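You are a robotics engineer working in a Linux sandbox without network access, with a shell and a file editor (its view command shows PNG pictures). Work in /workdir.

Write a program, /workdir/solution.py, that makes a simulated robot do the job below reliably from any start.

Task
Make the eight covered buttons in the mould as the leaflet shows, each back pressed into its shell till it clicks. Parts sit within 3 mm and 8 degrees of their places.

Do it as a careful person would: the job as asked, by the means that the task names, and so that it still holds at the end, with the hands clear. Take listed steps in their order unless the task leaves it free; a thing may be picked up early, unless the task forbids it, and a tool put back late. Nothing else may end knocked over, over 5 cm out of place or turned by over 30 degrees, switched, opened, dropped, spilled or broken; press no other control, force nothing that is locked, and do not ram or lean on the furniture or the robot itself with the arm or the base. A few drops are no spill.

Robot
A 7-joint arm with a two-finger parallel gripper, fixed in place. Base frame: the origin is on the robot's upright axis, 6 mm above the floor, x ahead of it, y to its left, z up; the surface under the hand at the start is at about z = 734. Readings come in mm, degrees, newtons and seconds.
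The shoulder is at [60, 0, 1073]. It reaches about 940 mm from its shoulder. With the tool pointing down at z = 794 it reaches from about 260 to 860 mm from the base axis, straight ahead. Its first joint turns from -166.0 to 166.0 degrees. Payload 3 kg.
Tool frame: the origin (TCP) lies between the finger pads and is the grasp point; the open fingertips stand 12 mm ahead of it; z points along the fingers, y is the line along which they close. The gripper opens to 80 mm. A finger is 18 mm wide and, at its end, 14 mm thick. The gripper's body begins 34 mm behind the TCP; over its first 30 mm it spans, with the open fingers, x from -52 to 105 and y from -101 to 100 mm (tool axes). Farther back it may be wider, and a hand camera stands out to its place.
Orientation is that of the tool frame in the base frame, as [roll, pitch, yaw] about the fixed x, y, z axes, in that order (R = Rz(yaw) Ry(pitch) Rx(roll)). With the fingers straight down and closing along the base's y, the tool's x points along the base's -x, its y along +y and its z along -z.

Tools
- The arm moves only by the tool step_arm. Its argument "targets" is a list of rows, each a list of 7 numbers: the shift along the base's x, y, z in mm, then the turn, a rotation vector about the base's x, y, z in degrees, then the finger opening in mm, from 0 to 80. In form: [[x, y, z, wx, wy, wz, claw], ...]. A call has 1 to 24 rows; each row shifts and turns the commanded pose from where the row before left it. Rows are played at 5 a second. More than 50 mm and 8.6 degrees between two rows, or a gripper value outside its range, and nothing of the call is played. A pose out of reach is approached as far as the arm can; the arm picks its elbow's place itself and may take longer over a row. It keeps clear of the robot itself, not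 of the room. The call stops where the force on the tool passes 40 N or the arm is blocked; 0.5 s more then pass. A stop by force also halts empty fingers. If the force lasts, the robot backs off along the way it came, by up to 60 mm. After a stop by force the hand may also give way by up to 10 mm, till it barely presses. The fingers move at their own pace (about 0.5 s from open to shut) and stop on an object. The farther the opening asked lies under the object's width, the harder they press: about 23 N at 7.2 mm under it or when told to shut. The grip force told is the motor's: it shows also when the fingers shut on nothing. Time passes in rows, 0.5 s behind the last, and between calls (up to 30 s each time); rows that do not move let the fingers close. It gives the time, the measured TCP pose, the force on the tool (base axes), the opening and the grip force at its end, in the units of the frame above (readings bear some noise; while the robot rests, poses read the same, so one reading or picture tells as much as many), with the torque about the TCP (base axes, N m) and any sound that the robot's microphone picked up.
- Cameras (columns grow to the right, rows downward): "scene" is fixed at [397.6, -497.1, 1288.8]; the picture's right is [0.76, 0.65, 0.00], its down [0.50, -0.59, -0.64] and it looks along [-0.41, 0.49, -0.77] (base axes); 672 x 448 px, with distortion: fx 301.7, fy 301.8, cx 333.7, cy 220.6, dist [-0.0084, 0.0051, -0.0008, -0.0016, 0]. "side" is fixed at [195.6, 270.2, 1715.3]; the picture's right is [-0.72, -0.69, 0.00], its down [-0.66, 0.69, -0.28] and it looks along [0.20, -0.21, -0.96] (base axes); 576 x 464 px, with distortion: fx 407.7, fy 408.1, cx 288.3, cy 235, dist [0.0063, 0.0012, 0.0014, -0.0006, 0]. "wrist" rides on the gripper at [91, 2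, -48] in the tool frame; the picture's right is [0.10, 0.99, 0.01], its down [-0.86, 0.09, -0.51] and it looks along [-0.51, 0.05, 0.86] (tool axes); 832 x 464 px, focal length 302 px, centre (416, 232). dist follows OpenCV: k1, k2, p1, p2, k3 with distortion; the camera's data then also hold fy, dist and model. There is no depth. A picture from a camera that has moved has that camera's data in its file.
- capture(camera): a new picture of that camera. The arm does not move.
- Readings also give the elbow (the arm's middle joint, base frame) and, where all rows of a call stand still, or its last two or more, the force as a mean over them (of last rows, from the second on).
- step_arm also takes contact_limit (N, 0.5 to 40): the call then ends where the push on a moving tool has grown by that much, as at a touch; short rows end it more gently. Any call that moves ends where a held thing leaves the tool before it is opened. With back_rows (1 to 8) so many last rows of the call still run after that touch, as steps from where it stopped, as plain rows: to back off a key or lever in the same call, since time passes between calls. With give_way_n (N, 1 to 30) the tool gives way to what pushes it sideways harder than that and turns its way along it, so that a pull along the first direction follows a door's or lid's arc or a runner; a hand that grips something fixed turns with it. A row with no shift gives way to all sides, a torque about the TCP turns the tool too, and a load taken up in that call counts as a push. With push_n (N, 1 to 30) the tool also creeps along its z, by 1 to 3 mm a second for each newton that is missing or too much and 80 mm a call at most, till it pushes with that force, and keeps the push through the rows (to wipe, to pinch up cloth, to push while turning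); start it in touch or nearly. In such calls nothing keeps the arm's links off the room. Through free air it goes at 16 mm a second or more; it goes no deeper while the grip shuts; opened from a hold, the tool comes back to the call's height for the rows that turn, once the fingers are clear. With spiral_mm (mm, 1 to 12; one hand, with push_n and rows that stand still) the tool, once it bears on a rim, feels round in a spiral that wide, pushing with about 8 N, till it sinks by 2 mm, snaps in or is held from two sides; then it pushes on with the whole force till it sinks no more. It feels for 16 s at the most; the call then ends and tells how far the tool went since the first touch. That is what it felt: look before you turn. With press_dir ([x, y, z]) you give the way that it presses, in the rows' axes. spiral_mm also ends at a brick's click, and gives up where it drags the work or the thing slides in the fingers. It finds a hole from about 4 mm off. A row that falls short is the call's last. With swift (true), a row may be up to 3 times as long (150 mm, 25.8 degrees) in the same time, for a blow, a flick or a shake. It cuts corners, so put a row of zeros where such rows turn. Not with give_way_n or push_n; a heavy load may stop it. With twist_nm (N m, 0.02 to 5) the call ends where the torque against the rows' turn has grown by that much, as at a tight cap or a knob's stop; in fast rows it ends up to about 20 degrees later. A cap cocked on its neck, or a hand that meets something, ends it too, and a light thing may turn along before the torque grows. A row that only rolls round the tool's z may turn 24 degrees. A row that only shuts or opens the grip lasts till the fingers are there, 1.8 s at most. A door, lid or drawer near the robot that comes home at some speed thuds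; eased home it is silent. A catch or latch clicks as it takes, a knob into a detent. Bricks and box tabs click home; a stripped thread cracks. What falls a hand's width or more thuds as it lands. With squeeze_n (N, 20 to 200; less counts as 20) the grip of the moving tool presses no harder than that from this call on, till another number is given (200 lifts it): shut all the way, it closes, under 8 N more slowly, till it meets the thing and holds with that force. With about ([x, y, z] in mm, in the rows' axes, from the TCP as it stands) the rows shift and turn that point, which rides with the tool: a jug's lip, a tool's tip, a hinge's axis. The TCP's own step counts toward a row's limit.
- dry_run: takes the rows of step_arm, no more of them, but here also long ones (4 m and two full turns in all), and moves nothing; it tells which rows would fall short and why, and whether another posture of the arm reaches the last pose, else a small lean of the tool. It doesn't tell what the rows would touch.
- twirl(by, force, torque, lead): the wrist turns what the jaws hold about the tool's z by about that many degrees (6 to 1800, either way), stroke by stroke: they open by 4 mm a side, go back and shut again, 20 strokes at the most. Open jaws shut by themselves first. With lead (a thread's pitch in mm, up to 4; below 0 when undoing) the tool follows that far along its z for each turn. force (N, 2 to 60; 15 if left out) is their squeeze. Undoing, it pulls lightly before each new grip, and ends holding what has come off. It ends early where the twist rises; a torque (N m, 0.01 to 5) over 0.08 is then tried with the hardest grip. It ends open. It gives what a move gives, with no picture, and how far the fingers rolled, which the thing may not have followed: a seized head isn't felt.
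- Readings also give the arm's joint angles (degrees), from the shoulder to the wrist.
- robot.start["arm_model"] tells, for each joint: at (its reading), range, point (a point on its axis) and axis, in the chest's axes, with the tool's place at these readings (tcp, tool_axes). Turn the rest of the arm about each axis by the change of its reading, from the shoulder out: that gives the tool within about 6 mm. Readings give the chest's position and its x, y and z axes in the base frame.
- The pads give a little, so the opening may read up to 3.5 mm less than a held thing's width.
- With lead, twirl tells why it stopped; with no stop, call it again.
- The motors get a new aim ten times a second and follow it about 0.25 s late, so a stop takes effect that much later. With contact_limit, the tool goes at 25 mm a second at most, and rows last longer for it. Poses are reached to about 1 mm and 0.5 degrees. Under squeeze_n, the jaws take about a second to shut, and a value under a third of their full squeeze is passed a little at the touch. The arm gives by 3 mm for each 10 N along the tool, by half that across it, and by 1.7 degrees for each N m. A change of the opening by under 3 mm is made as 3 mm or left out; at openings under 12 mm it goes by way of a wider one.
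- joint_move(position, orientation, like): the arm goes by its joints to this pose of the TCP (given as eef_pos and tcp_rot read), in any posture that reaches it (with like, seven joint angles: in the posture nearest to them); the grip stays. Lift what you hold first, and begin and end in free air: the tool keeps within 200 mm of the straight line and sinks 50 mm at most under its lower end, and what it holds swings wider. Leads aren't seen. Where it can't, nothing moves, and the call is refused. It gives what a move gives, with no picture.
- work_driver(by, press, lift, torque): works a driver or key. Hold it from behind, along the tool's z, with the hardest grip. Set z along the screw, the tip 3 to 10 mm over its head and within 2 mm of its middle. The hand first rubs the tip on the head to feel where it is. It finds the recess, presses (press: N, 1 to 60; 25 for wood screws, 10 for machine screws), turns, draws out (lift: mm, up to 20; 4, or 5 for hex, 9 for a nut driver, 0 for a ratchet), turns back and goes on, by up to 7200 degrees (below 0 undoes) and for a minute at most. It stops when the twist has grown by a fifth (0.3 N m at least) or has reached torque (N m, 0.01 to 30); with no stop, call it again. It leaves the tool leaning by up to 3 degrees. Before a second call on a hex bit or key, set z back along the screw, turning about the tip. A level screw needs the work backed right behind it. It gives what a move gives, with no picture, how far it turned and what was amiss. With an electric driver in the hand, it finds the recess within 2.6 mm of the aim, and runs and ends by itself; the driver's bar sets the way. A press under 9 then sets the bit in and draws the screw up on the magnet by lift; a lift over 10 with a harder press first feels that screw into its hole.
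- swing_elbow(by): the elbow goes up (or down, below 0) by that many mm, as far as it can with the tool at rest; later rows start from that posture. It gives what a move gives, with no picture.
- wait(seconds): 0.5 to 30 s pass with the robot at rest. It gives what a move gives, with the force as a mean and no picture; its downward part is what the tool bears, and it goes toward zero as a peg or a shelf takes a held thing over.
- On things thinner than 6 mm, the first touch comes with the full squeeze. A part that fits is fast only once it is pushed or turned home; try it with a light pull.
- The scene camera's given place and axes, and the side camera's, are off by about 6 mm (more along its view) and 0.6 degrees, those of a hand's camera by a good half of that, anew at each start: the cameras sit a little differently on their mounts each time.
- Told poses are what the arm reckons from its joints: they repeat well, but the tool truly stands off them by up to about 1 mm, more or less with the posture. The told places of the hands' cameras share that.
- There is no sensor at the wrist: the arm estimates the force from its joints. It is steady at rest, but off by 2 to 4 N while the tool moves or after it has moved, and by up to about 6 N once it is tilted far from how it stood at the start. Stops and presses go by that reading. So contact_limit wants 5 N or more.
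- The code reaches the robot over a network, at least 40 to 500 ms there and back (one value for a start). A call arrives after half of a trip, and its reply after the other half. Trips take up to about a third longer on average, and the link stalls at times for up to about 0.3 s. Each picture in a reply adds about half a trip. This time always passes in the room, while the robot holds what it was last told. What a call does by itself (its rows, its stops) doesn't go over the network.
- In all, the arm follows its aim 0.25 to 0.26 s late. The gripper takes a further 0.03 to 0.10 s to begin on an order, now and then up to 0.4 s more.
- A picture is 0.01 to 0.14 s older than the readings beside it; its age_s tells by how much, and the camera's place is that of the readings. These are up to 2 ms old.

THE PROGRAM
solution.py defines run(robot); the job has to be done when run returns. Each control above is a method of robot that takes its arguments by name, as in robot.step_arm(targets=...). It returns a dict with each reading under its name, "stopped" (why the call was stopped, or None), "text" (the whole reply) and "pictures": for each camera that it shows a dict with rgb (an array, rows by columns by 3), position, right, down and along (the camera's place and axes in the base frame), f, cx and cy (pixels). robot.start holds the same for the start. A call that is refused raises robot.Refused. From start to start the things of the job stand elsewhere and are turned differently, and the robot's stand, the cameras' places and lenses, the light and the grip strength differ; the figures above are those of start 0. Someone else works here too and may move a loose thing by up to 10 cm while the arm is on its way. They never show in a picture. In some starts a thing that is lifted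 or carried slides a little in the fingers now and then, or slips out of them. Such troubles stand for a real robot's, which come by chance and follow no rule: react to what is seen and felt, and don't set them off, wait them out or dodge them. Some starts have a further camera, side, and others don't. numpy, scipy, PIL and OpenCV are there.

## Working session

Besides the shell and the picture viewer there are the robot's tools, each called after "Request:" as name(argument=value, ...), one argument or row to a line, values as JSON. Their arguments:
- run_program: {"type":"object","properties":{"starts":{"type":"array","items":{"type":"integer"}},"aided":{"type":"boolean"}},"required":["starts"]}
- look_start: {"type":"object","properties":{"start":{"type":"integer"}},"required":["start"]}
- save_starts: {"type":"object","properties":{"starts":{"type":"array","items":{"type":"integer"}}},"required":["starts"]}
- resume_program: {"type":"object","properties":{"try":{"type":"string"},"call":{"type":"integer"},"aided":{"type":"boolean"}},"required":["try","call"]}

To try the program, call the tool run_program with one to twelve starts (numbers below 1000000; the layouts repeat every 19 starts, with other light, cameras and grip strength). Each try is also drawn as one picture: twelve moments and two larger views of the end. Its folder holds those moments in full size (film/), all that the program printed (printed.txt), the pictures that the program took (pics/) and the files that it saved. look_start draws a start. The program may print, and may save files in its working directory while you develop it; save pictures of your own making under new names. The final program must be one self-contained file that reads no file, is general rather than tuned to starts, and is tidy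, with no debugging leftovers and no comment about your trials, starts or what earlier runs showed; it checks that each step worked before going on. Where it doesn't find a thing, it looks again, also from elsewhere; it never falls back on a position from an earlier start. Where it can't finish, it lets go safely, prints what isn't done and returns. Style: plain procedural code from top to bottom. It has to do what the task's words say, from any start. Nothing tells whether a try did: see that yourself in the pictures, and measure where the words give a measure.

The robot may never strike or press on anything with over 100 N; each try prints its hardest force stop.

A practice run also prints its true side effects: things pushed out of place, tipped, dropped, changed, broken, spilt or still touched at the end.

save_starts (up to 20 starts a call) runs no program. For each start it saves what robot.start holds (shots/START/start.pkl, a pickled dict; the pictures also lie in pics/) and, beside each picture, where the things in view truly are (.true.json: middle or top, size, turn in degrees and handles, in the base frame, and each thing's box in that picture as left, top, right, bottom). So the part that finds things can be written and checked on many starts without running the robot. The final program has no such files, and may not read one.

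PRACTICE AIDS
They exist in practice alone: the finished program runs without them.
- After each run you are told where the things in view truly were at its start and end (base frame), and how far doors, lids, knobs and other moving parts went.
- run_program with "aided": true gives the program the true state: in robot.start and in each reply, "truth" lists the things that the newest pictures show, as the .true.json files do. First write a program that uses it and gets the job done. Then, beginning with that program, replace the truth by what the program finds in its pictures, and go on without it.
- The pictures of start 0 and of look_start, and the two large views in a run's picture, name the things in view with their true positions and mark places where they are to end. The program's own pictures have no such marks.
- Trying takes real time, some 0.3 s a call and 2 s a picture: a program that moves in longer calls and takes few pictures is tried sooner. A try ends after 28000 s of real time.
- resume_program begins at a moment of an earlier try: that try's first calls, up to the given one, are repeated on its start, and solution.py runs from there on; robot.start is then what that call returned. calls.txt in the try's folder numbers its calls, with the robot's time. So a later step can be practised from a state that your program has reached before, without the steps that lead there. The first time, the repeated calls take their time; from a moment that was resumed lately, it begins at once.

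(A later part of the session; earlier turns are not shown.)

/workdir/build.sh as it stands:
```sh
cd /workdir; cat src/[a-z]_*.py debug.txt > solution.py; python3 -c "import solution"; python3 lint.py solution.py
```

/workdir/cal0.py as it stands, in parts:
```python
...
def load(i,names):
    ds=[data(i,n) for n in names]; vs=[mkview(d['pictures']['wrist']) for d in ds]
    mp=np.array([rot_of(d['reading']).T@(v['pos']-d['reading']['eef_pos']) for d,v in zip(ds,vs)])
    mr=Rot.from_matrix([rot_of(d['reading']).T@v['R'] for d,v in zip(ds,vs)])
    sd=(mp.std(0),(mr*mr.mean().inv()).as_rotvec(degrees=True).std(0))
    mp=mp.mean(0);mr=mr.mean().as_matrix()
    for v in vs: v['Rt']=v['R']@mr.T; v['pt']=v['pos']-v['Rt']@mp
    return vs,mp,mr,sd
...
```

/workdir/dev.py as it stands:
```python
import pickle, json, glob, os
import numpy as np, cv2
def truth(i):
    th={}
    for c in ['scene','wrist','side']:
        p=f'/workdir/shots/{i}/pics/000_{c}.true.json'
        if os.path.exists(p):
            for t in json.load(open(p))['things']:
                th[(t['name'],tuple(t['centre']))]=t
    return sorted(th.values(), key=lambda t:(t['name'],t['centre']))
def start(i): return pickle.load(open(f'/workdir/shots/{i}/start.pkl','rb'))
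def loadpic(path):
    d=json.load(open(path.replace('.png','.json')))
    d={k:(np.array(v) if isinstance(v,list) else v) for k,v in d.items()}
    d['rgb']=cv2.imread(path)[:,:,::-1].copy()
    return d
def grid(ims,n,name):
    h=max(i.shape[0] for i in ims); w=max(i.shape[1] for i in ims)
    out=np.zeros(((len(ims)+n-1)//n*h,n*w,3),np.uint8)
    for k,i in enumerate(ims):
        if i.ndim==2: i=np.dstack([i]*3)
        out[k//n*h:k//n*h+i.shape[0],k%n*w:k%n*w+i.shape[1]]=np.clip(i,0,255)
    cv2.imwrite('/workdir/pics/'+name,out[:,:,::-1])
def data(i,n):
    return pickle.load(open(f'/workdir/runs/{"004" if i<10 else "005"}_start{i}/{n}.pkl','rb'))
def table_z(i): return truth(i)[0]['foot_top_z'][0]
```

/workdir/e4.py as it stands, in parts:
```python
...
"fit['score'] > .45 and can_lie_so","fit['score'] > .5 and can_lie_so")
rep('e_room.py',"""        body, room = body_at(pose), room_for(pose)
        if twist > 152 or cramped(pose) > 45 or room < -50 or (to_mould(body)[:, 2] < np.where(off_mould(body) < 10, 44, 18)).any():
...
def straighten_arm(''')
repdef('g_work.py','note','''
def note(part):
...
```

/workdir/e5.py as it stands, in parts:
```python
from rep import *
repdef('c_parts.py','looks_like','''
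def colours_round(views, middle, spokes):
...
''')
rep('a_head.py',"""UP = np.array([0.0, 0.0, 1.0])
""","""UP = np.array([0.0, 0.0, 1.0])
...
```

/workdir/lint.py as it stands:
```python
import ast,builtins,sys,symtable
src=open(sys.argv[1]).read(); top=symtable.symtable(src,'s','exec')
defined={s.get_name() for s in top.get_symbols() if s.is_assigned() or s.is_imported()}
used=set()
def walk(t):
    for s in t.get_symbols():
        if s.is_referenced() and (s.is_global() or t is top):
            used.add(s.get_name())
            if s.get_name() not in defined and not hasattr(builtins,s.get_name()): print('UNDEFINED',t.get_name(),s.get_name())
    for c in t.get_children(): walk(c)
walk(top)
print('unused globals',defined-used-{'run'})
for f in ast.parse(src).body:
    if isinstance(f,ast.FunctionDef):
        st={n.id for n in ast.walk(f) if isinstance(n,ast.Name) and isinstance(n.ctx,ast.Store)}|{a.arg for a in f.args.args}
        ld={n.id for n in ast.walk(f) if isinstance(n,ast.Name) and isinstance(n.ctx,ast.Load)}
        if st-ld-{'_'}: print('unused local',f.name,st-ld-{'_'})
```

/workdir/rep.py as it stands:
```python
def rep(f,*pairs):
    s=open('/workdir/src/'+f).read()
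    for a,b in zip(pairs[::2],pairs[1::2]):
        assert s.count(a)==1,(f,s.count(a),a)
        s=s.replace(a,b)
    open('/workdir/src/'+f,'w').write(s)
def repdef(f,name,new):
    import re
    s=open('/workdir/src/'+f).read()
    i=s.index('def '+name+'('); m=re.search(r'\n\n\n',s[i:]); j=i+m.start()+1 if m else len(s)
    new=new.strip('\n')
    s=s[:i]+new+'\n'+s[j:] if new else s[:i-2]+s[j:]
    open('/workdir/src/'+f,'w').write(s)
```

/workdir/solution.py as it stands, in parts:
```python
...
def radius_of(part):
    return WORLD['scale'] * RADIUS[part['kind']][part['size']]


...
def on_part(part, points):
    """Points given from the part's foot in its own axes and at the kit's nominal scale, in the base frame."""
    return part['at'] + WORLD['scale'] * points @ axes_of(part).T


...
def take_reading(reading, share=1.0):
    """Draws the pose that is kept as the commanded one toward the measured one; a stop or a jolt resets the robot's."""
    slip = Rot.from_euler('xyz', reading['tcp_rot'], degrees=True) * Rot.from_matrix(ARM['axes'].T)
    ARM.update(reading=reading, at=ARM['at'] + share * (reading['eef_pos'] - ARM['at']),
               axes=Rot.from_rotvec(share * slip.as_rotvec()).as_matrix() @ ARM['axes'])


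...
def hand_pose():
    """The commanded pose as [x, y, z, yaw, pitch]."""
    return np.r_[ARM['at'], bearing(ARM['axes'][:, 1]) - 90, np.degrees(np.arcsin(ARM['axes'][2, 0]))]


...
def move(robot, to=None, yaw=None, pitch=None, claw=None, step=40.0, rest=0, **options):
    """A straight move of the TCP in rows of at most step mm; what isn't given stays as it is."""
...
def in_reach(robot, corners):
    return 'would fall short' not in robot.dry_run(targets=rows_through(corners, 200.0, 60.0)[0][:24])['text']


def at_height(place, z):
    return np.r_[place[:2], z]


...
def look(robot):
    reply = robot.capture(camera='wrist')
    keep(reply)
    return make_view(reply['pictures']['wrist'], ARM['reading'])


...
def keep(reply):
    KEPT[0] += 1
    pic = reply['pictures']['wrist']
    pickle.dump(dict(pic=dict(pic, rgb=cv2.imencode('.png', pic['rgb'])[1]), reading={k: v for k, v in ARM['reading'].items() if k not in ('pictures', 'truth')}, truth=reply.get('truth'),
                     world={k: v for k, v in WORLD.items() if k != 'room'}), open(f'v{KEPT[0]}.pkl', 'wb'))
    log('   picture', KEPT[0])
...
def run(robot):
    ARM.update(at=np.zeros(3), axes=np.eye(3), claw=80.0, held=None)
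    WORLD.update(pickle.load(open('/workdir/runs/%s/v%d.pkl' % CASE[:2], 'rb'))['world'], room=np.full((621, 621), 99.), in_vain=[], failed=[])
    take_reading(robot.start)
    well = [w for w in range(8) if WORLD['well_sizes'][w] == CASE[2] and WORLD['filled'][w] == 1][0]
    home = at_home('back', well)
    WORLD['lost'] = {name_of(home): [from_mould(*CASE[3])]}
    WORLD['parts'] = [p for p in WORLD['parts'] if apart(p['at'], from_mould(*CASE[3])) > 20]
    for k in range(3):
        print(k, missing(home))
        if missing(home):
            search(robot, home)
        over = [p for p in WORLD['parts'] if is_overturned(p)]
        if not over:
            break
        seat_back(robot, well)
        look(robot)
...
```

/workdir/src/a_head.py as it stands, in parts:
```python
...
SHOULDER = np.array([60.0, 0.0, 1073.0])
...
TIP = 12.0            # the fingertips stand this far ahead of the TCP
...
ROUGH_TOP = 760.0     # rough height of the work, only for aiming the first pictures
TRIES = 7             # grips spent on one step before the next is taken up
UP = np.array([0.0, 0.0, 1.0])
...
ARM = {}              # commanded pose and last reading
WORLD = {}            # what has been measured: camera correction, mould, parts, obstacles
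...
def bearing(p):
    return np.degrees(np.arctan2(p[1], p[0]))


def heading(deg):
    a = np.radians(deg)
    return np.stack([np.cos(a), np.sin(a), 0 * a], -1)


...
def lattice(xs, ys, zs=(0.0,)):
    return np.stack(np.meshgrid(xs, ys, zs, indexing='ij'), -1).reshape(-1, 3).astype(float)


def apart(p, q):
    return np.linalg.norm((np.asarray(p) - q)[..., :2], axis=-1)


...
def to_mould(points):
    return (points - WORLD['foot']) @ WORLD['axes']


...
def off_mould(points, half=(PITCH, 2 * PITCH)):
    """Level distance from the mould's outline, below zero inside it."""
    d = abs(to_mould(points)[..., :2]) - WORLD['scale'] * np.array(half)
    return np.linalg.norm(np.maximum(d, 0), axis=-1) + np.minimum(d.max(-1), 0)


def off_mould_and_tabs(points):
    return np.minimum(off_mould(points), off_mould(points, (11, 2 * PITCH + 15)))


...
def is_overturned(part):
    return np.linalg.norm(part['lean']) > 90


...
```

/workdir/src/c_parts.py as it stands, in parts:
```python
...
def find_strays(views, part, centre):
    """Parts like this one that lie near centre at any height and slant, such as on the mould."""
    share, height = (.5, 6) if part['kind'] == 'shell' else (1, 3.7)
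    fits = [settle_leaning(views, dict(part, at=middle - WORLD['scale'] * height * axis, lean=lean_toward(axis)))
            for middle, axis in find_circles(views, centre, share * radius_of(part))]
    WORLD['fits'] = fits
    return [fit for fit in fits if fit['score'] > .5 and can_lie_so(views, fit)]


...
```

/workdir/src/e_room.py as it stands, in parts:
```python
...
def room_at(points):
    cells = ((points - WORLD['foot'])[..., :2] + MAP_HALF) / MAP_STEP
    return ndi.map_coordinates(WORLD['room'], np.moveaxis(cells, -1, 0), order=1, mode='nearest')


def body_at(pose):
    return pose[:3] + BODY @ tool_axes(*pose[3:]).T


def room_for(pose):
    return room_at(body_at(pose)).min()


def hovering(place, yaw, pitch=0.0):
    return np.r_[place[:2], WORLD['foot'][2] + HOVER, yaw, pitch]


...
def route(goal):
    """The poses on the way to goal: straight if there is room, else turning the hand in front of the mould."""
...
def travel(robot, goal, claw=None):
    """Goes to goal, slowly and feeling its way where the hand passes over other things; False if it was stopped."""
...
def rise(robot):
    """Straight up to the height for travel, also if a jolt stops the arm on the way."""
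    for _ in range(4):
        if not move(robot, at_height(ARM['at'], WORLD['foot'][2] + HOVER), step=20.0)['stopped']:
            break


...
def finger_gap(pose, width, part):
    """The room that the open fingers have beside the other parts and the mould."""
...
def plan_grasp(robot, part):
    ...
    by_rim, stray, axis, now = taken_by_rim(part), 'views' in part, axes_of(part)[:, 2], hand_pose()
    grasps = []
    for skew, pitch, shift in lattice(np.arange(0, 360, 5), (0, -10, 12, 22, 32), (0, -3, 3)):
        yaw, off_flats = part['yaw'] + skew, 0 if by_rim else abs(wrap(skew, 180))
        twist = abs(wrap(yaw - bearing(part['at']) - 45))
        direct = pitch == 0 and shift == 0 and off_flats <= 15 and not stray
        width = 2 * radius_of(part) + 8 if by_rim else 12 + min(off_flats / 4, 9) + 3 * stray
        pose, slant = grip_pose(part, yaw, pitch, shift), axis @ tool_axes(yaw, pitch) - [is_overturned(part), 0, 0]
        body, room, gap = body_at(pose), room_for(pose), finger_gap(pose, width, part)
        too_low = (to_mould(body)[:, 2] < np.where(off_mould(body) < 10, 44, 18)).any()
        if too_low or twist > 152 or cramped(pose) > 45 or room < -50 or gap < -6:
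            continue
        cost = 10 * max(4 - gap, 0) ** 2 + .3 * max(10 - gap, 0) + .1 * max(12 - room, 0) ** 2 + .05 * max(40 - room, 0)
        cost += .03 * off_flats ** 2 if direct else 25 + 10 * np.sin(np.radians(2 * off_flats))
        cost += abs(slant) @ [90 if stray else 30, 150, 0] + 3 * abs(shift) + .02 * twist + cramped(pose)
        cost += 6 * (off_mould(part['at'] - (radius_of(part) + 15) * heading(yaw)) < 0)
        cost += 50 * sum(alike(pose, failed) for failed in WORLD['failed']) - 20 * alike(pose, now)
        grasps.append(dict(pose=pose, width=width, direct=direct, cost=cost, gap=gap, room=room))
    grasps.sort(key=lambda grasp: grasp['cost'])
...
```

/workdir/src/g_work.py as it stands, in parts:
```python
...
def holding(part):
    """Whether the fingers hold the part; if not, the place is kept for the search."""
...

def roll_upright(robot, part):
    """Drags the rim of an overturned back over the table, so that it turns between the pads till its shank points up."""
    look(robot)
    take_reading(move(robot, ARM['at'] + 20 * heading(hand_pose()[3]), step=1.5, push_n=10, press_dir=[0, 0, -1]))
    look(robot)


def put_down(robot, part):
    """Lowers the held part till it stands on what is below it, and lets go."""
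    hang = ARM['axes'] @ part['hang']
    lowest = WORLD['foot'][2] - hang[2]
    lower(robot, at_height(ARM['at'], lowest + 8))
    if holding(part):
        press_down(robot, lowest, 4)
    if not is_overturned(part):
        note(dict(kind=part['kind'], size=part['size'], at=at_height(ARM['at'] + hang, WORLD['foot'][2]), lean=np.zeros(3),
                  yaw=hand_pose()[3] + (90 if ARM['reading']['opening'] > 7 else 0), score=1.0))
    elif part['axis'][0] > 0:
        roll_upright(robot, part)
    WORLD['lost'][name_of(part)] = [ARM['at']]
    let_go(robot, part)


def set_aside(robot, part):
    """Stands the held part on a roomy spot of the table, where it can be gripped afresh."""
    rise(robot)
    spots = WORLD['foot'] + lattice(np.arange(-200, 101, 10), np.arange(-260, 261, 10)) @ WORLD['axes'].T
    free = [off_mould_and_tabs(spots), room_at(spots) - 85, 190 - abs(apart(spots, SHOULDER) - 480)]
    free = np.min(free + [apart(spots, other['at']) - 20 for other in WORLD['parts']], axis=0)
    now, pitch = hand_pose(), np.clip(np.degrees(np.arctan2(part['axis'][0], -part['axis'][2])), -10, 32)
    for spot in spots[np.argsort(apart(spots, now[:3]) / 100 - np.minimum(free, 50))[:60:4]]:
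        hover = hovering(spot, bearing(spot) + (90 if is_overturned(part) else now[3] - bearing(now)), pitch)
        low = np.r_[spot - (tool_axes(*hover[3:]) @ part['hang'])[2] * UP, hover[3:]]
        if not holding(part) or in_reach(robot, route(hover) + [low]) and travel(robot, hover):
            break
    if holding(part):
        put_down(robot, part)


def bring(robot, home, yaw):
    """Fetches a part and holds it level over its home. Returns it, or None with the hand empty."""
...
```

```bash
cd /workdir && python3 - <<'E'
from rep import *
rep('e_room.py','''def hovering(place''','''def too_low(pose, margin=10):
    """Whether the hand's body would come too near the table, or the mould and its buttons."""
    body = body_at(pose)
    return (to_mould(body)[:, 2] < np.where(off_mould(body) < margin, 44, 16)).any()


def hovering(place''',
'''        body, room, gap = body_at(pose), room_for(pose), finger_gap(pose, width, part)
        too_low = (to_mould(body)[:, 2] < np.where(off_mould(body) < 10, 44, 18)).any()
        if too_low or twist''','''        room, gap = room_for(pose), finger_gap(pose, width, part)
        if too_low(pose) or twist''',
'''UP, 4.0''','''UP, 5.0''')
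rep('e_room.py','''44, 16)).any()''','''44, 18)).any()''')
repdef('g_work.py','set_aside','''def set_aside(robot, part):
    """Stands the held part on a roomy spot of the table, where it can be gripped afresh."""
    rise(robot)
    spots = WORLD['foot'] + lattice(np.arange(-200, 101, 10), np.arange(-260, 261, 10)) @ WORLD['axes'].T
    free = [off_mould_and_tabs(spots), room_at(spots) - 85, 190 - abs(apart(spots, SHOULDER) - 480)]
    free = np.min(free + [apart(spots, other['at']) - 20 for other in WORLD['parts']], axis=0)
    now, pitch = hand_pose(), np.clip(np.degrees(np.arctan2(part['axis'][0], -part['axis'][2])), -10, 32)
    twist, margin = (90, 10 + DRAG) if is_overturned(part) else (now[3] - bearing(now), 10)
    spots = spots[np.argsort(apart(spots, now[:3]) / 100 - np.minimum(free, 50))]
    poses = [np.r_[spot + (TIP + 6) * UP, bearing(spot) + twist, pitch] for spot in spots]
    for pose in [pose for pose in poses if not too_low(pose, margin)][:60:4]:
        hover = hovering(pose, *pose[3:])
        if not holding(part) or in_reach(robot, route(hover) + [pose]) and travel(robot, hover):
            break
    if holding(part):
        put_down(robot, part)
''')
repdef('g_work.py','roll_upright','''def roll_upright(robot):
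    """Drags the rim of an overturned back over the table, so that it turns between the pads till its shank points up."""
    look(robot)
    take_reading(move(robot, ARM['at'] + DRAG * heading(hand_pose()[3]), step=1.5, push_n=13, press_dir=[0, 0, -1]))
    look(robot)
''')
rep('g_work.py','roll_upright(robot, part)','roll_upright(robot)')
rep('a_head.py','''TRIES = 7''','''DRAG = 26.0           # an overturned back is dragged this far to right it
TRIES = 7''')
E
awk '$2>2437.5 && $2<2446' runs/015_start126/calls.txt | tr '\n' ';'; echo; awk '$2>3091.5 && $2<3099' runs/015_start129/calls.txt | tr '\n' ';'; echo; awk '$2>1833.5 && $2<1841' runs/015_start127/calls.txt | tr '\n' ';'
sed -i 's/^T126=.*/T126,T129,T127=2441,3095,1837/' dev_flip2.txt; sh build.sh; cat dev_flip2.txt >> solution.py
```

```text
1301 2437.7 s capture;1302 2439.9 s step_arm;1303 2441.7 s step_arm;
1597 3092.1 s step_arm;1598 3092.3 s capture;1599 3094.6 s step_arm;1600 3096.3 s step_arm;1601 3097.8 s step_arm;
1070 1833.6 s capture;1071 1835.1 s step_arm;1072 1836.7 s step_arm;unused globals set()
```

Request:
resume_program(
  try="019_start141",
  call=491,
  aided=true,
)

```text
start 141: the program ran to its end; ended at 857 s after 66 calls; force stops 0; side effects: none; picture: runs/025_start141/film.png
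truly, at the start (base frame, mm): large button shell middle [448.0, 309.0, 749.0], turned -66.0 degrees; medium button shell middle [518.0, 265.0, 749.0], turned -104.0 degrees; large button shell middle [372.0, 322.0, 749.0], turned -107.0 degrees; small button shell middle [289.0, 226.0, 749.0], turned -102.0 degrees; medium button shell middle [503.0, 314.0, 749.0], turned -130.0 degrees; small button shell middle [330.0, 217.0, 749.0], turned 121.0 degrees; medium button shell middle [281.0, 325.0, 749.0], turned -85.0 degrees; large button shell middle [573.0, 321.0, 749.0], turned 7.0 degrees; large button back middle [359.0, -17.0, 751.0], turned 3.0 degrees; medium button back middle [301.0, -114.0, 751.0], turned -61.0 degrees; large button back middle [245.0, 363.0, 751.0], turned -172.0 degrees; small button back middle [263.0, -24.0, 751.0], turned 158.0 degrees; medium button back middle [552.0, -32.0, 751.0], turned 22.0 degrees; small button back middle [471.0, -57.0, 751.0], turned 16.0 degrees; medium button back middle [516.0, -204.0, 751.0], turned -140.0 degrees; large button back middle [345.0, -156.0, 751.0], turned -8.0 degrees
truly, at the end (base frame, mm): large button shell middle [455.0, 208.0, 762.0], turned -71.0 degrees; medium button shell middle [401.0, 203.0, 762.0], turned -69.0 degrees; large button shell middle [416.0, 40.0, 762.0], turned -140.0 degrees; medium button shell middle [411.0, 95.0, 762.0], turned -175.0 degrees; small button shell middle [405.0, 149.0, 762.0], turned 41.0 degrees; medium button shell middle [460.0, 154.0, 762.0], turned 161.0 degrees; large button shell middle [465.0, 100.0, 762.0], turned 52.0 degrees; large button back middle [465.0, 100.0, 771.0], turned 96.0 degrees; medium button back middle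 [411.0, 95.0, 771.0], turned 96.0 degrees; large button back middle [455.0, 208.0, 771.0], turned 96.0 degrees; small button back middle [513.0, -63.0, 751.0], turned -18.0 degrees; medium button back middle [401.0, 203.0, 771.0], turned 96.0 degrees; small button back middle [405.0, 149.0, 771.0], turned 96.0 degrees; medium button back middle [460.0, 154.0, 771.0], turned 96.0 degrees; large button back middle [416.0, 40.0, 771.0], turned 96.0 degrees; leaflet middle [728.0, 220.0, 884.0], turned -89.0 degrees
0 1
1 1
```

```bash
cd /workdir && for s in 141; do d=$(ls -d runs/*_start$s | tail -1); echo $d; grep -E "TRUE|plan|ASIDE|STOP|GONE|MISS|LOST|SEARCH|pushed|unreach" $d/log.txt | cut -c1-170 | head -40; done
```

```text
runs/025_start141
715 SEARCH small back
745       TRUE small button back [ -96.1 -154.5    5.7] 131 -126.0
750 plan {'pose': array([358.1, -40.8, 761.3, 327. ,   0. ]), 'width': 28.7, 'direct': False, 'cost': 79.0, 'gap': 20, 'room': 21.7}
786       TRUE small button back [ -96.1 -154.5    5.7] 131 -126.0
786 plan {'pose': array([358.1, -41.2, 761.3, 324. ,   0. ]), 'width': 28.7, 'direct': False, 'cost': 59.0, 'gap': 20, 'room': 21.5}
795 ASIDE False 19.3
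821    move [506.8 -89.9 759.5  80.1  32. ] 9.7 e [-0.5 -0.6  2.1] [0.7, -1.1, 1.4] 19.3 {'stopped in row 12': "the force on the tool changed by as much as was asked; the
824 pushed 5.9
824       TRUE small button back [  47.3 -228.9    9.7] 99 -10.0
828       TRUE small button back [  54.7 -205.5   11.7] 56 -12.0
832       TRUE small button back [  58.8 -193.9    6.7] 0 -18.0
832 SEARCH small back
```

Request:
resume_program(
  try="015_start129",
  call=1600,
  aided=true,
)

```text
start 129: the program ran to its end; ended at 3096 s after 0 calls; force stops 7, the hardest at 112 N; side effects: none; picture: runs/026_start129/film.png
truly, at the start (base frame, mm): large button shell middle [566.0, 162.0, 751.0], turned -73.0 degrees; medium button shell middle [325.0, -159.0, 751.0], turned 148.0 degrees; large button shell middle [426.0, -168.0, 751.0], turned -88.0 degrees; small button shell middle [411.0, 277.0, 751.0], turned -116.0 degrees; medium button shell middle [413.0, 173.0, 751.0], turned 41.0 degrees; small button shell middle [360.0, -98.0, 751.0], turned -85.0 degrees; medium button shell middle [552.0, -252.0, 751.0], turned 101.0 degrees; large button shell middle [324.0, -284.0, 751.0], turned -117.0 degrees; large button back middle [591.0, 275.0, 753.0], turned 165.0 degrees; medium button back middle [624.0, -204.0, 753.0], turned -134.0 degrees; large button back middle [315.0, -46.0, 753.0], turned -169.0 degrees; small button back middle [514.0, 159.0, 753.0], turned -98.0 degrees; medium button back middle [356.0, 222.0, 753.0], turned -117.0 degrees; small button back middle [518.0, 228.0, 753.0], turned 61.0 degrees; medium button back middle [336.0, 8.0, 753.0], turned 151.0 degrees; large button back middle [316.0, 276.0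, 753.0], turned -134.0 degrees
truly, at the end (base frame, mm): large button shell middle [425.0, -96.0, 766.0], turned -36.0 degrees; medium button shell middle [449.0, 83.0, 766.0], turned 143.0 degrees; large button shell middle [508.0, 75.0, 766.0], turned -74.0 degrees; small button shell middle [441.0, 24.0, 766.0], turned -178.0 degrees; medium button shell middle [501.0, 16.0, 766.0], turned -89.0 degrees; small button shell middle [485.0, -104.0, 766.0], turned -68.0 degrees; medium button shell middle [433.0, -35.0, 766.0], turned 119.0 degrees; large button shell middle [492.0, -44.0, 766.0], turned 15.0 degrees; large button back middle [508.0, 75.0, 775.0], turned -97.0 degrees; medium button back middle [518.0, 125.0, 753.0], turned -73.0 degrees; large button back middle [492.0, -44.0, 775.0], turned -98.0 degrees; small button back middle [485.0, -104.0, 775.0], turned -97.0 degrees; medium button back middle [501.0, 16.0, 775.0], turned -97.0 degrees; small button back middle [441.0, 24.0, 775.0], turned 83.0 degrees; medium button back middle [433.0, -35.0, 775.0], turned -97.0 degrees; large button back middle [425.0, -96.0, 775.0], turned -98.0 degrees
0 0
```

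Request:
resume_program(
  try="017_start131",
  call=475,
  aided=true,
)

```text
start 131: the program ran to its end; ended at 1016 s after 119 calls; force stops 0; side effects: none; picture: runs/027_start131/film.png
truly, at the start (base frame, mm): large button shell middle [271.0, 270.0, 736.0], turned -57.0 degrees; medium button shell middle [564.0, -200.0, 736.0], turned -62.0 degrees; large button shell middle [306.0, 313.0, 736.0], turned -103.0 degrees; small button shell middle [386.0, -187.0, 736.0], turned -103.0 degrees; medium button shell middle [529.0, 342.0, 736.0], turned 104.0 degrees; small button shell middle [366.0, -43.0, 736.0], turned 165.0 degrees; medium button shell middle [590.0, -49.0, 736.0], turned -109.0 degrees; large button shell middle [592.0, 389.0, 736.0], turned -92.0 degrees; large button back middle [509.0, 393.0, 738.0], turned 81.0 degrees; medium button back middle [405.0, 281.0, 738.0], turned -105.0 degrees; large button back middle [336.0, -110.0, 738.0], turned -73.0 degrees; small button back middle [317.0, -206.0, 738.0], turned 97.0 degrees; medium button back middle [563.0, -243.0, 738.0], turned 134.0 degrees; small button back middle [350.0, 282.0, 738.0], turned 45.0 degrees; medium button back middle [381.0, 433.0, 738.0], turned -136.0 degrees; large button back middle [425.0, -102.0, 738.0], turned 65.0 degrees
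truly, at the end (base frame, mm): large button shell middle [499.0, 164.0, 749.0], turned 169.0 degrees; medium button shell middle [440.0, 57.0, 749.0], turned -137.0 degrees; large button shell middle [495.0, 55.0, 749.0], turned 115.0 degrees; small button shell middle [442.0, 112.0, 749.0], turned -60.0 degrees; medium button shell middle [497.0, 110.0, 749.0], turned -140.0 degrees; medium button shell middle [445.0, 167.0, 749.0], turned -80.0 degrees; large button shell middle [438.0, 0.0, 750.0], turned -14.0 degrees; large button back middle [499.0, 164.0, 757.0], turned 88.0 degrees; medium button back middle [440.0, 57.0, 757.0], turned -93.0 degrees; large button back middle [437.0, 1.0, 759.0], turned -92.0 degrees; small button back middle [317.0, -206.0, 738.0], turned 97.0 degrees; medium button back middle [389.0, -107.0, 738.0], turned 156.0 degrees; small button back middle [350.0, 282.0, 738.0], turned 45.0 degrees; medium button back middle [445.0, 167.0, 757.0], turned -92.0 degrees; large button back middle [495.0, 55.0, 757.0], turned 88.0 degrees; leaflet middle [744.0, 155.0, 865.0], turned -85.0 degrees
0 1
1 1
2 1
```

```bash
cd /workdir && for s in 129 131; do d=$(ls -d runs/*_start$s | tail -1); echo $d; grep -E "TRUE|STRAY|plan|ASIDE|STOP|GONE|MISS|LOST|SEARCH|pushed|unreach" $d/log.txt | cut -c1-170 | head -40; done
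```

```text
runs/026_start129
runs/027_start131
742 SEARCH medium back
781 ('STRAY', 'medium back', array([571.51, 119.79, 742.03]), array([  7.28, 138.91,   0.  ]), 87, 0.8212407231330872, None)
820 plan {'pose': array([572.4, 119.7, 748. , 352. ,   0. ]), 'width': 34.4, 'direct': False, 'cost': 208.5, 'gap': 20, 'room': -3.1}
830       TRUE medium button back [106.3  39.9   6. ] 139 -92.0
830 plan {'pose': array([572.7, 119.6, 748. , 360. ,   0. ]), 'width': 34.4, 'direct': False, 'cost': 192.4, 'gap': 20, 'room': -6.7}
838 ASIDE False 25.0
854    move [521.3 -78.7 745.1  81.5 -10. ] 15.4 e [-0.   0.7  3.1] [-1.4, 1.1, 0.8] 25.0 {'stops so far': '1, the hardest at 40 N', 'stopped in row 12': "the force on th
858 pushed 8.0
860       TRUE medium button back [  60.6 -155.2    6. ] 139 -10.0
860 SEARCH medium back
892       TRUE medium button back [  60.6 -155.2    6. ] 139 -10.0
901 ('STRAY', 'medium back', array([521.55, -77.5 , 742.03]), array([-134.36,   36.  ,    0.  ]), 165, 0.6883925199508667, None)
901 plan {'pose': array([521.8, -76.6, 748. , 255. ,   0. ]), 'width': 34.4, 'direct': False, 'cost': 60.1, 'gap': 20, 'room': 16.9}
944       TRUE medium button back [  60.6 -155.2    6. ] 139 -10.0
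944 plan {'pose': array([521.8, -76.4, 748. , 261. ,   0. ]), 'width': 34.4, 'direct': False, 'cost': 40.0, 'gap': 20, 'room': 15.8}
952 ASIDE False 25.0
979    move [ 378.8 -132.8  744.2   70.7   32. ] 15.4 e [0.4 0.3 5.2] [0.6, 0.0, 0.9] 25.0 {'stops so far': '1, the hardest at 40 N', 'stopped in row 12': "the force on t
981 pushed 7.0
981       TRUE medium button back [ -81.5 -227.3   11. ] 111 159.0
986       TRUE medium button back [ -74.6 -202.    13. ] 48 160.0
989       TRUE medium button back [ -70.9 -193.8    7. ] 0 156.0
989 SEARCH medium back
grep: runs/026_start129/log.txt: No such file or directory
```

```bash
cd /workdir && sed -i "s/^    WORLD\['parts'\] = \[p for p in.*/    WORLD['parts'] = []/" dev_flip2.txt dev_flip.txt; sh build.sh; cat dev_flip2.txt >> solution.py
```

```text
unused globals set()
```

Request:
resume_program(
  try="015_start129",
  call=1600,
  aided=true,
)

```text
start 129: the program ran to its end; ended at 3360 s after 113 calls; force stops 0; side effects: none; picture: runs/028_start129/film.png
truly, at the start (base frame, mm): large button shell middle [566.0, 162.0, 751.0], turned -73.0 degrees; medium button shell middle [325.0, -159.0, 751.0], turned 148.0 degrees; large button shell middle [426.0, -168.0, 751.0], turned -88.0 degrees; small button shell middle [411.0, 277.0, 751.0], turned -116.0 degrees; medium button shell middle [413.0, 173.0, 751.0], turned 41.0 degrees; small button shell middle [360.0, -98.0, 751.0], turned -85.0 degrees; medium button shell middle [552.0, -252.0, 751.0], turned 101.0 degrees; large button shell middle [324.0, -284.0, 751.0], turned -117.0 degrees; large button back middle [591.0, 275.0, 753.0], turned 165.0 degrees; medium button back middle [624.0, -204.0, 753.0], turned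 -134.0 degrees; large button back middle [315.0, -46.0, 753.0], turned -169.0 degrees; small button back middle [514.0, 159.0, 753.0], turned -98.0 degrees; medium button back middle [356.0, 222.0, 753.0], turned -117.0 degrees; small button back middle [518.0, 228.0, 753.0], turned 61.0 degrees; medium button back middle [336.0, 8.0, 753.0], turned 151.0 degrees; large button back middle [316.0, 276.0, 753.0], turned -134.0 degrees
truly, at the end (base frame, mm): large button shell middle [425.0, -96.0, 766.0], turned -36.0 degrees; medium button shell middle [449.0, 83.0, 766.0], turned 143.0 degrees; large button shell middle [508.0, 75.0, 766.0], turned -74.0 degrees; small button shell middle [441.0, 24.0, 766.0], turned -178.0 degrees; medium button shell middle [501.0, 16.0, 766.0], turned -89.0 degrees; small button shell middle [485.0, -104.0, 766.0], turned -68.0 degrees; medium button shell middle [433.0, -35.0, 766.0], turned 119.0 degrees; large button shell middle [492.0, -44.0, 766.0], turned 15.0 degrees; large button back middle [508.0, 75.0, 775.0], turned -97.0 degrees; medium button back middle [523.0, 135.0, 753.0], turned -127.0 degrees; large button back middle [492.0, -44.0, 775.0], turned -98.0 degrees; small button back middle [485.0, -104.0, 775.0], turned -97.0 degrees; medium button back middle [501.0, 16.0, 775.0], turned -97.0 degrees; small button back middle [441.0, 24.0, 775.0], turned 83.0 degrees; medium button back middle [433.0, -35.0, 775.0], turned -97.0 degrees; large button back middle [425.0, -96.0, 775.0], turned -98.0 degrees
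0 1
1 1
2 1
```

```bash
cd /workdir && for s in 129; do d=$(ls -d runs/*_start$s | tail -1); echo $d; grep -E "TRUE|STRAY|plan|ASIDE|STOP|GONE|MISS|LOST|SEARCH|pushed|unreach" $d/log.txt | cut -c1-170 | head -40; done
```

```text
runs/028_start129
3096 SEARCH medium back
3136 ('STRAY', 'medium back', array([522.22, 125.94, 758.11]), array([  42.99, -132.29,    0.  ]), 288, 0.6827237606048584, None)
3136 plan {'pose': array([522.8, 128.2, 763. , 418. ,   0. ]), 'width': 37.2, 'direct': False, 'cost': 249.9, 'gap': 2.2, 'room': -13.1}
3173       TRUE medium button back [ 33.6 140.1   7. ] 139 -73.0
3173 plan {'pose': array([522.7, 128.3, 763. , 420. ,   0. ]), 'width': 37.2, 'direct': False, 'cost': 221.8, 'gap': 3.3, 'room': -15.2}
3181    move [522.7 128.3 762.9  59.9   0. ] 18.2 e [ 2.4 -0.1  5.3] [-1.2, -2.1, 5.6] 15.4 {'stops so far': '7, the hardest at 112 N', 'stopped in row 1': 'the held thin
3181 LOST medium back
3182 MISSED
3184       TRUE medium button back [ 35.9 145.4   7. ] 139 -99.0
3184 SEARCH medium back
3224 ('STRAY', 'medium back', array([525.  , 129.05, 758.11]), array([ -21.76, -137.39,    0.  ]), 261, 0.6606810092926025, None)
3224 plan {'pose': array([525.9, 131.5, 763. , 411. ,   0. ]), 'width': 37.2, 'direct': False, 'cost': 300.9, 'gap': 2.9, 'room': -10.2}
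3261       TRUE medium button back [ 35.9 145.4   7. ] 139 -99.0
3261 plan {'pose': array([526. , 131.7, 763. , 413. ,   0. ]), 'width': 37.2, 'direct': False, 'cost': 289.8, 'gap': 4.1, 'room': -12.7}
3268 LOST medium back
3270 MISSED
3271       TRUE medium button back [ 35.2 150.4   7. ] 139 -119.0
3271 SEARCH medium back
3309 ('STRAY', 'medium back', array([525.13, 133.18, 758.11]), array([ -63.15, -123.94,    0.  ]), 243, 0.657214343547821, None)
3309 plan {'pose': array([526.2, 135.9, 763. , 408. ,   0. ]), 'width': 37.2, 'direct': False, 'cost': 301.4, 'gap': 4.9, 'room': -8.9}
3350       TRUE medium button back [ 35.2 150.4   7. ] 139 -119.0
3350 plan {'pose': array([526.4, 135.7, 763. , 405. ,   0. ]), 'width': 37.2, 'direct': False, 'cost': 280.7, 'gap': 3.0, 'room': -6.0}
3358    move [526.4 135.6 763.   45.   -0. ] 18.2 e [ 0.8 -0.2  2.8] [-0.1, -2.7, 3.7] 16.9 {'stops so far': '7, the hardest at 112 N', 'stopped in row 1': 'the held thin
3358 LOST medium back
3359 MISSED
3360       TRUE medium button back [ 37.2 150.7   7. ] 139 -127.0
```

```bash
cd /workdir && python3 - <<'E'
from rep import *
rep('e_room.py','''        foot, axis, lift = at_height(on_part(part, 1.5 * UP), WORLD['foot'][2]), UP, 5.0
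''','''        lift = max(5 - 8 * abs(axis @ heading(yaw + 90)), 1.5)
        foot, axis = at_height(on_part(part, 1.5 * UP), WORLD['foot'][2]), UP
''')
E
sed -i 's/for k in range(3):/for k in range(5):/' dev_flip2.txt; sh build.sh; cat dev_flip2.txt >> solution.py
```

```text
unused globals set()
```

Request:
resume_program(
  try="015_start129",
  call=1600,
  aided=true,
)

```text
start 129: the program ran to its end; ended at 3348 s after 113 calls; force stops 1, the hardest at 44 N; side effects: none; picture: runs/029_start129/film.png
truly, at the start (base frame, mm): large button shell middle [566.0, 162.0, 751.0], turned -73.0 degrees; medium button shell middle [325.0, -159.0, 751.0], turned 148.0 degrees; large button shell middle [426.0, -168.0, 751.0], turned -88.0 degrees; small button shell middle [411.0, 277.0, 751.0], turned -116.0 degrees; medium button shell middle [413.0, 173.0, 751.0], turned 41.0 degrees; small button shell middle [360.0, -98.0, 751.0], turned -85.0 degrees; medium button shell middle [552.0, -252.0, 751.0], turned 101.0 degrees; large button shell middle [324.0, -284.0, 751.0], turned -117.0 degrees; large button back middle [591.0, 275.0, 753.0], turned 165.0 degrees; medium button back middle [624.0, -204.0, 753.0], turned -134.0 degrees; large button back middle [315.0, -46.0, 753.0], turned -169.0 degrees; small button back middle [514.0, 159.0, 753.0], turned -98.0 degrees; medium button back middle [356.0, 222.0, 753.0], turned -117.0 degrees; small button back middle [518.0, 228.0, 753.0], turned 61.0 degrees; medium button back middle [336.0, 8.0, 753.0], turned 151.0 degrees; large button back middle [316.0, 276.0, 753.0], turned -134.0 degrees
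truly, at the end (base frame, mm): large button shell middle [425.0, -96.0, 766.0], turned -36.0 degrees; medium button shell middle [449.0, 83.0, 766.0], turned 143.0 degrees; large button shell middle [508.0, 75.0, 766.0], turned -74.0 degrees; small button shell middle [441.0, 24.0, 766.0], turned -178.0 degrees; medium button shell middle [501.0, 16.0, 766.0], turned -89.0 degrees; medium button shell middle [433.0, -35.0, 766.0], turned 119.0 degrees; large button shell middle [492.0, -44.0, 766.0], turned 15.0 degrees; large button back middle [508.0, 75.0, 775.0], turned -97.0 degrees; medium button back middle [343.0, -192.0, 753.0], turned -40.0 degrees; large button back middle [492.0, -44.0, 775.0], turned -98.0 degrees; medium button back middle [501.0, 16.0, 775.0], turned -97.0 degrees; small button back middle [441.0, 24.0, 775.0], turned 83.0 degrees; medium button back middle [433.0, -35.0, 775.0], turned -97.0 degrees; large button back middle [425.0, -96.0, 775.0], turned -98.0 degrees; leaflet middle [751.0, 20.0, 885.0], turned -73.0 degrees; push pin middle [501.0, 344.0, 768.0], turned -129.0 degrees
0 1
1 1
2 1
```

```bash
cd /workdir && for s in 129; do d=$(ls -d runs/*_start$s | tail -1); echo $d; grep -E "TRUE|plan|ASIDE|STOP|GONE|MISS|LOST|pushed|unreach" $d/log.txt | cut -c1-140 | head -40; done
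```

```text
runs/029_start129
3138 plan {'pose': array([522.8, 128.2, 759.6, 418. ,   0. ]), 'width': 37.2, 'direct': False, 'cost': 249.9, 'gap': 2.2, 'room': -13.1}
3175       TRUE medium button back [ 33.6 140.1   7. ] 139 -73.0
3175 plan {'pose': array([522.7, 128.3, 759.5, 420. ,   0. ]), 'width': 37.2, 'direct': False, 'cost': 222.2, 'gap': 3.3, 'room': -15.3}
3184 ASIDE False 21.9
3195    move [ 375.9  143.4  753.8 -249.    32. ] 18.2 e [ 0.4 -0.4  6.9] [-0.7, -2.2, 3.3] 21.9 {'stops so far': '8, the hardest at 112 N',
3198 pushed 7.3
3198       TRUE medium button back [-108.4  130.7   14. ] 124 -40.0
3202       TRUE medium button back [-119.4  153.5   14. ] 124 -40.0
3206       TRUE medium button back [-122.3  152.1    7. ] 139 -67.0
3241       TRUE medium button back [-122.3  152.1    7. ] 139 -67.0
3248 plan {'pose': array([368.8, 159. , 763. , 381. ,   0. ]), 'width': 37.2, 'direct': False, 'cost': 60.7, 'gap': 20, 'room': 7.5}
3286       TRUE medium button back [-122.3  152.1    7. ] 139 -67.0
3286 plan {'pose': array([368.7, 158.9, 763. , 381. ,   0. ]), 'width': 37.2, 'direct': False, 'cost': 40.8, 'gap': 20, 'room': 7.4}
3294 ASIDE False 27.9
3311    move [ 329.2 -213.8  758.6   57.1   32. ] 18.2 e [-0.3 -0.8  6.2] [-0.6, -0.5, 0.3] 27.8 {'stops so far': '8, the hardest at 112 N',
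3314 pushed 4.5
3314       TRUE medium button back [-114.3 -228.    12. ] 111 -31.0
3319       TRUE medium button back [-103.1 -205.4   15. ] 52 -36.0
3322       TRUE medium button back [ -99.2 -196.8    7. ] 0 -40.0
```

```bash
cd /workdir && grep -B3 -A2 "passed its limit\|passed it" runs/029_start129/log.txt | cut -c1-330 | head; python3 - <<'E'
from rep import *
rep('g_work.py','''    look(robot)
    take_reading(move(robot, ARM['at'] + DRAG * heading(hand_pose()[3]), step=1.5, push_n=13, press_dir=[0, 0, -1]))
    look(robot)
''','''    take_reading(move(robot, ARM['at'] + DRAG * heading(hand_pose()[3]), step=1.5, push_n=13, press_dir=[0, 0, -1]))
''')
E
cat > t25.py <<'E'
from lib import *
import glob
for d in sorted(glob.glob('runs/*_start*')):
    if not 12<=int(d[5:8])<=21: continue
    seen={}
    for f in glob.glob(d+'/v*.pkl'):
        r=pickle.load(open(f,'rb'))
        for t in r.get('truth') or []:
            if 'shell' in t['name'] and t.get('tilt',0)>40: seen[(t['name'],t['tilt'])]=f.split('/')[-1]
    if seen: print(d,seen)
E
timeout 500 python3 t25.py; du -sh runs; df -h /workdir | tail -1
```

```text
3184 ASIDE False 21.9
3185    move [522.6 128.3 814.   60.   -0. ] 18.2 e [0.1 0.2 0. ] [0.1, -0.2, 0.8] 21.9 {'stops so far': '7, the hardest at 112 N'} 
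3192    move [375.6 143.4 814.  110.9  32. ] 18.2 e [ 1.   0.1 -0.3] [-1.4, -2.9, 3.0] 21.9 {'stops so far': '7, the hardest at 112 N'} 
3195    move [ 375.9  143.4  753.8 -249.    32. ] 18.2 e [ 0.4 -0.4  6.9] [-0.7, -2.2, 3.3] 21.9 {'stops so far': '8, the hardest at 112 N', 'stopped in row 13': 'the force on the tool passed its limit at 44 N (the readings are from after the stop); the commanded pose is now the measured one'} STOP stopped in row 13: the force o
3196    move [ 376.3  143.   760.7 -249.    32.1] 18.2 e [0.1 0.2 0. ] [-0.7, -2.2, 3.2] 21.9 {'stops so far': '8, the hardest at 112 N'} 
3198    move [ 376.3  143.   758.7 -249.    32.1] 18.2 e [0.1 0.2 2. ] [-1.9, -3.5, 10.5] 21.9 {'stops so far': '8, the hardest at 112 N'} 
runs/017_start130 {('large button shell', 42): 'v133.pkl', ('large button shell', 48): 'v14.pkl'}
38G	runs
/dev/vda        252G   40G   42G  49% /
```

```bash
cd /workdir && du -sh runs/021_start141/* | sort -h | tail -4; du -sh runs/0[01]?_* | sort -h | tail -3; python3 - <<'E'
from rep import *
rep('g_work.py','''lowest + 8))''','''lowest + 8 + is_overturned(part) * radius_of(part)))''')
E
sh build.sh; cat inject.txt >> solution.py; timeout 550 python3 t23.py 2>&1 | tail -5
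```

```text
624K	runs/021_start141/v1.pkl
1.5M	runs/021_start141/film.png
3.1M	runs/021_start141/film
39M	runs/021_start141/pics
3.4G	runs/017_start130
4.7G	runs/017_start131
5.8G	runs/017_start132
unused globals set()
 [  0.54   0.35   0.63   0.92   0.63   0.99  43.43]
 [  0.67   0.42   0.8    0.98   0.87   1.   118.81]
 [  0.81   0.52   0.99   1.     1.21   1.   231.51]
 [  0.84   0.53   1.02   1.     1.26   1.   262.55]]
[0.86 0.87 0.92 0.92 0.94 0.94 0.94 0.95 0.95 0.95]
```

```bash
cd /workdir && du -sh runs/017_start132/* | sort -h | tail -3; ls runs/017_start132 | wc -l; ls -la runs/017_start132/v1[0-9][0-9].pkl | head -3; cat t23.py | head -30
```

```text
48M	runs/017_start132/v98.pkl
48M	runs/017_start132/v99.pkl
86M	runs/017_start132/pics
151
-rw-r--r-- 1 agent agent 50007198 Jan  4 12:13 runs/017_start132/v100.pkl
-rw-r--r-- 1 agent agent 50014033 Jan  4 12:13 runs/017_start132/v101.pkl
-rw-r--r-- 1 agent agent 50058465 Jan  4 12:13 runs/017_start132/v102.pkl
from lib import *
import glob
from multiprocessing import Pool
def one(d):
    L=open(d+'/log.txt').read().split('\n')
    for l in L:
        if ' picture ' in l: k=int(l.split()[-1])
        elif ' stock ' in l: break
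    DV(d,k+1); W=dict(WORLD); views=[corrected(DV(d,j),W['camera']) for j in range(k-9,k-3)]; WORLD.update(W)
    T={tuple(t['centre']):t for v in views for t in v['truth'] if 'button' in t['name']}; P=find_parts(views); rows=[]; out=''
    for p in P:
        c=min(T,key=lambda c:apart(c,p['at']),default=None)
        if c and apart(c,p['at'])<4 and T[c]['name'].replace(' button','')==name_of(p): rows.append((p['kind']=='back',p['score'],p['shank'],*p['dbg'],off_mould(p['at']))); del T[c]
        else: out+=f" FALSE {name_of(p)} {to_mould(p['at']).round()} {p['score']:.2f} {p['dbg']}"
    if T or out: print(d,out,[(t['name'],c) for c,t in T.items()],flush=True)
    return rows
if __name__=='__main__':
    cv2.setNumThreads(1)
    D={d[-3:]:d for d in sorted(glob.glob('runs/*_start*')) if int(d[5:8])>=13 and len(glob.glob(d+'/v*.pkl'))>40}
    with Pool(2) as p: A=np.array(sum(p.map(one,list(D.values())),[]))
    for b in (0,1): print(len(D),np.percentile(A[A[:,0]==b][:,1:],[0,1,5,50,99,100],axis=0))
    print(np.sort(A[A[:,-1]>40][:,-2])[:10])
```

```bash
cd /workdir && python3 - <<'E'
s=open('debug.txt').read()
s=s.replace("world={k: v for k, v in WORLD.items() if k != 'room'}","world={k: [{a: b for a, b in p.items() if a != 'views'} for p in v] if k == 'parts' else v for k, v in WORLD.items() if k not in ('room', 'fits')}")
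open('debug.txt','w').write(s)
from rep import *
rep('c_parts.py',"    WORLD['fits'] = fits\n","")
import glob,pickle,os
for f in glob.glob('runs/*/v*.pkl'):
    if os.path.getsize(f)>3e6:
        r=pickle.load(open(f,'rb')); w=r['world']; w.pop('fits',None); w['parts']=[{a:b for a,b in p.items() if a!='views'} for p in w.get('parts',[])]
        try: pickle.dump(r,open(f,'wb'))
        except Exception as e: print(e); break
E
du -sh runs; sed -i 's/int(d\[5:8\])>=13/13<=int(d[5:8])<=21/' t23.py; timeout 500 python3 t23.py 2>&1 | head -8;  sh build.sh; cat inject.txt >> solution.py
```

```text
6.7G	runs
32 [[  0.56   0.     2.53   0.17   0.07   0.87  17.17]
 [  0.62   0.     2.66   0.21   0.08   0.93  22.05]
 [  0.64   0.     2.97   0.26   0.1    0.96  30.55]
 [  0.76   0.     4.89   0.42   0.17   1.   113.82]
 [  0.83   0.     9.75   0.98   0.35   1.   222.44]
 [  0.83   0.    11.52   0.99   0.39   1.   229.59]]
32 [[  0.48   0.29   0.53   0.9    0.54   0.86  19.08]
 [  0.49   0.33   0.55   0.91   0.59   0.95  25.7 ]
unused globals set()
```

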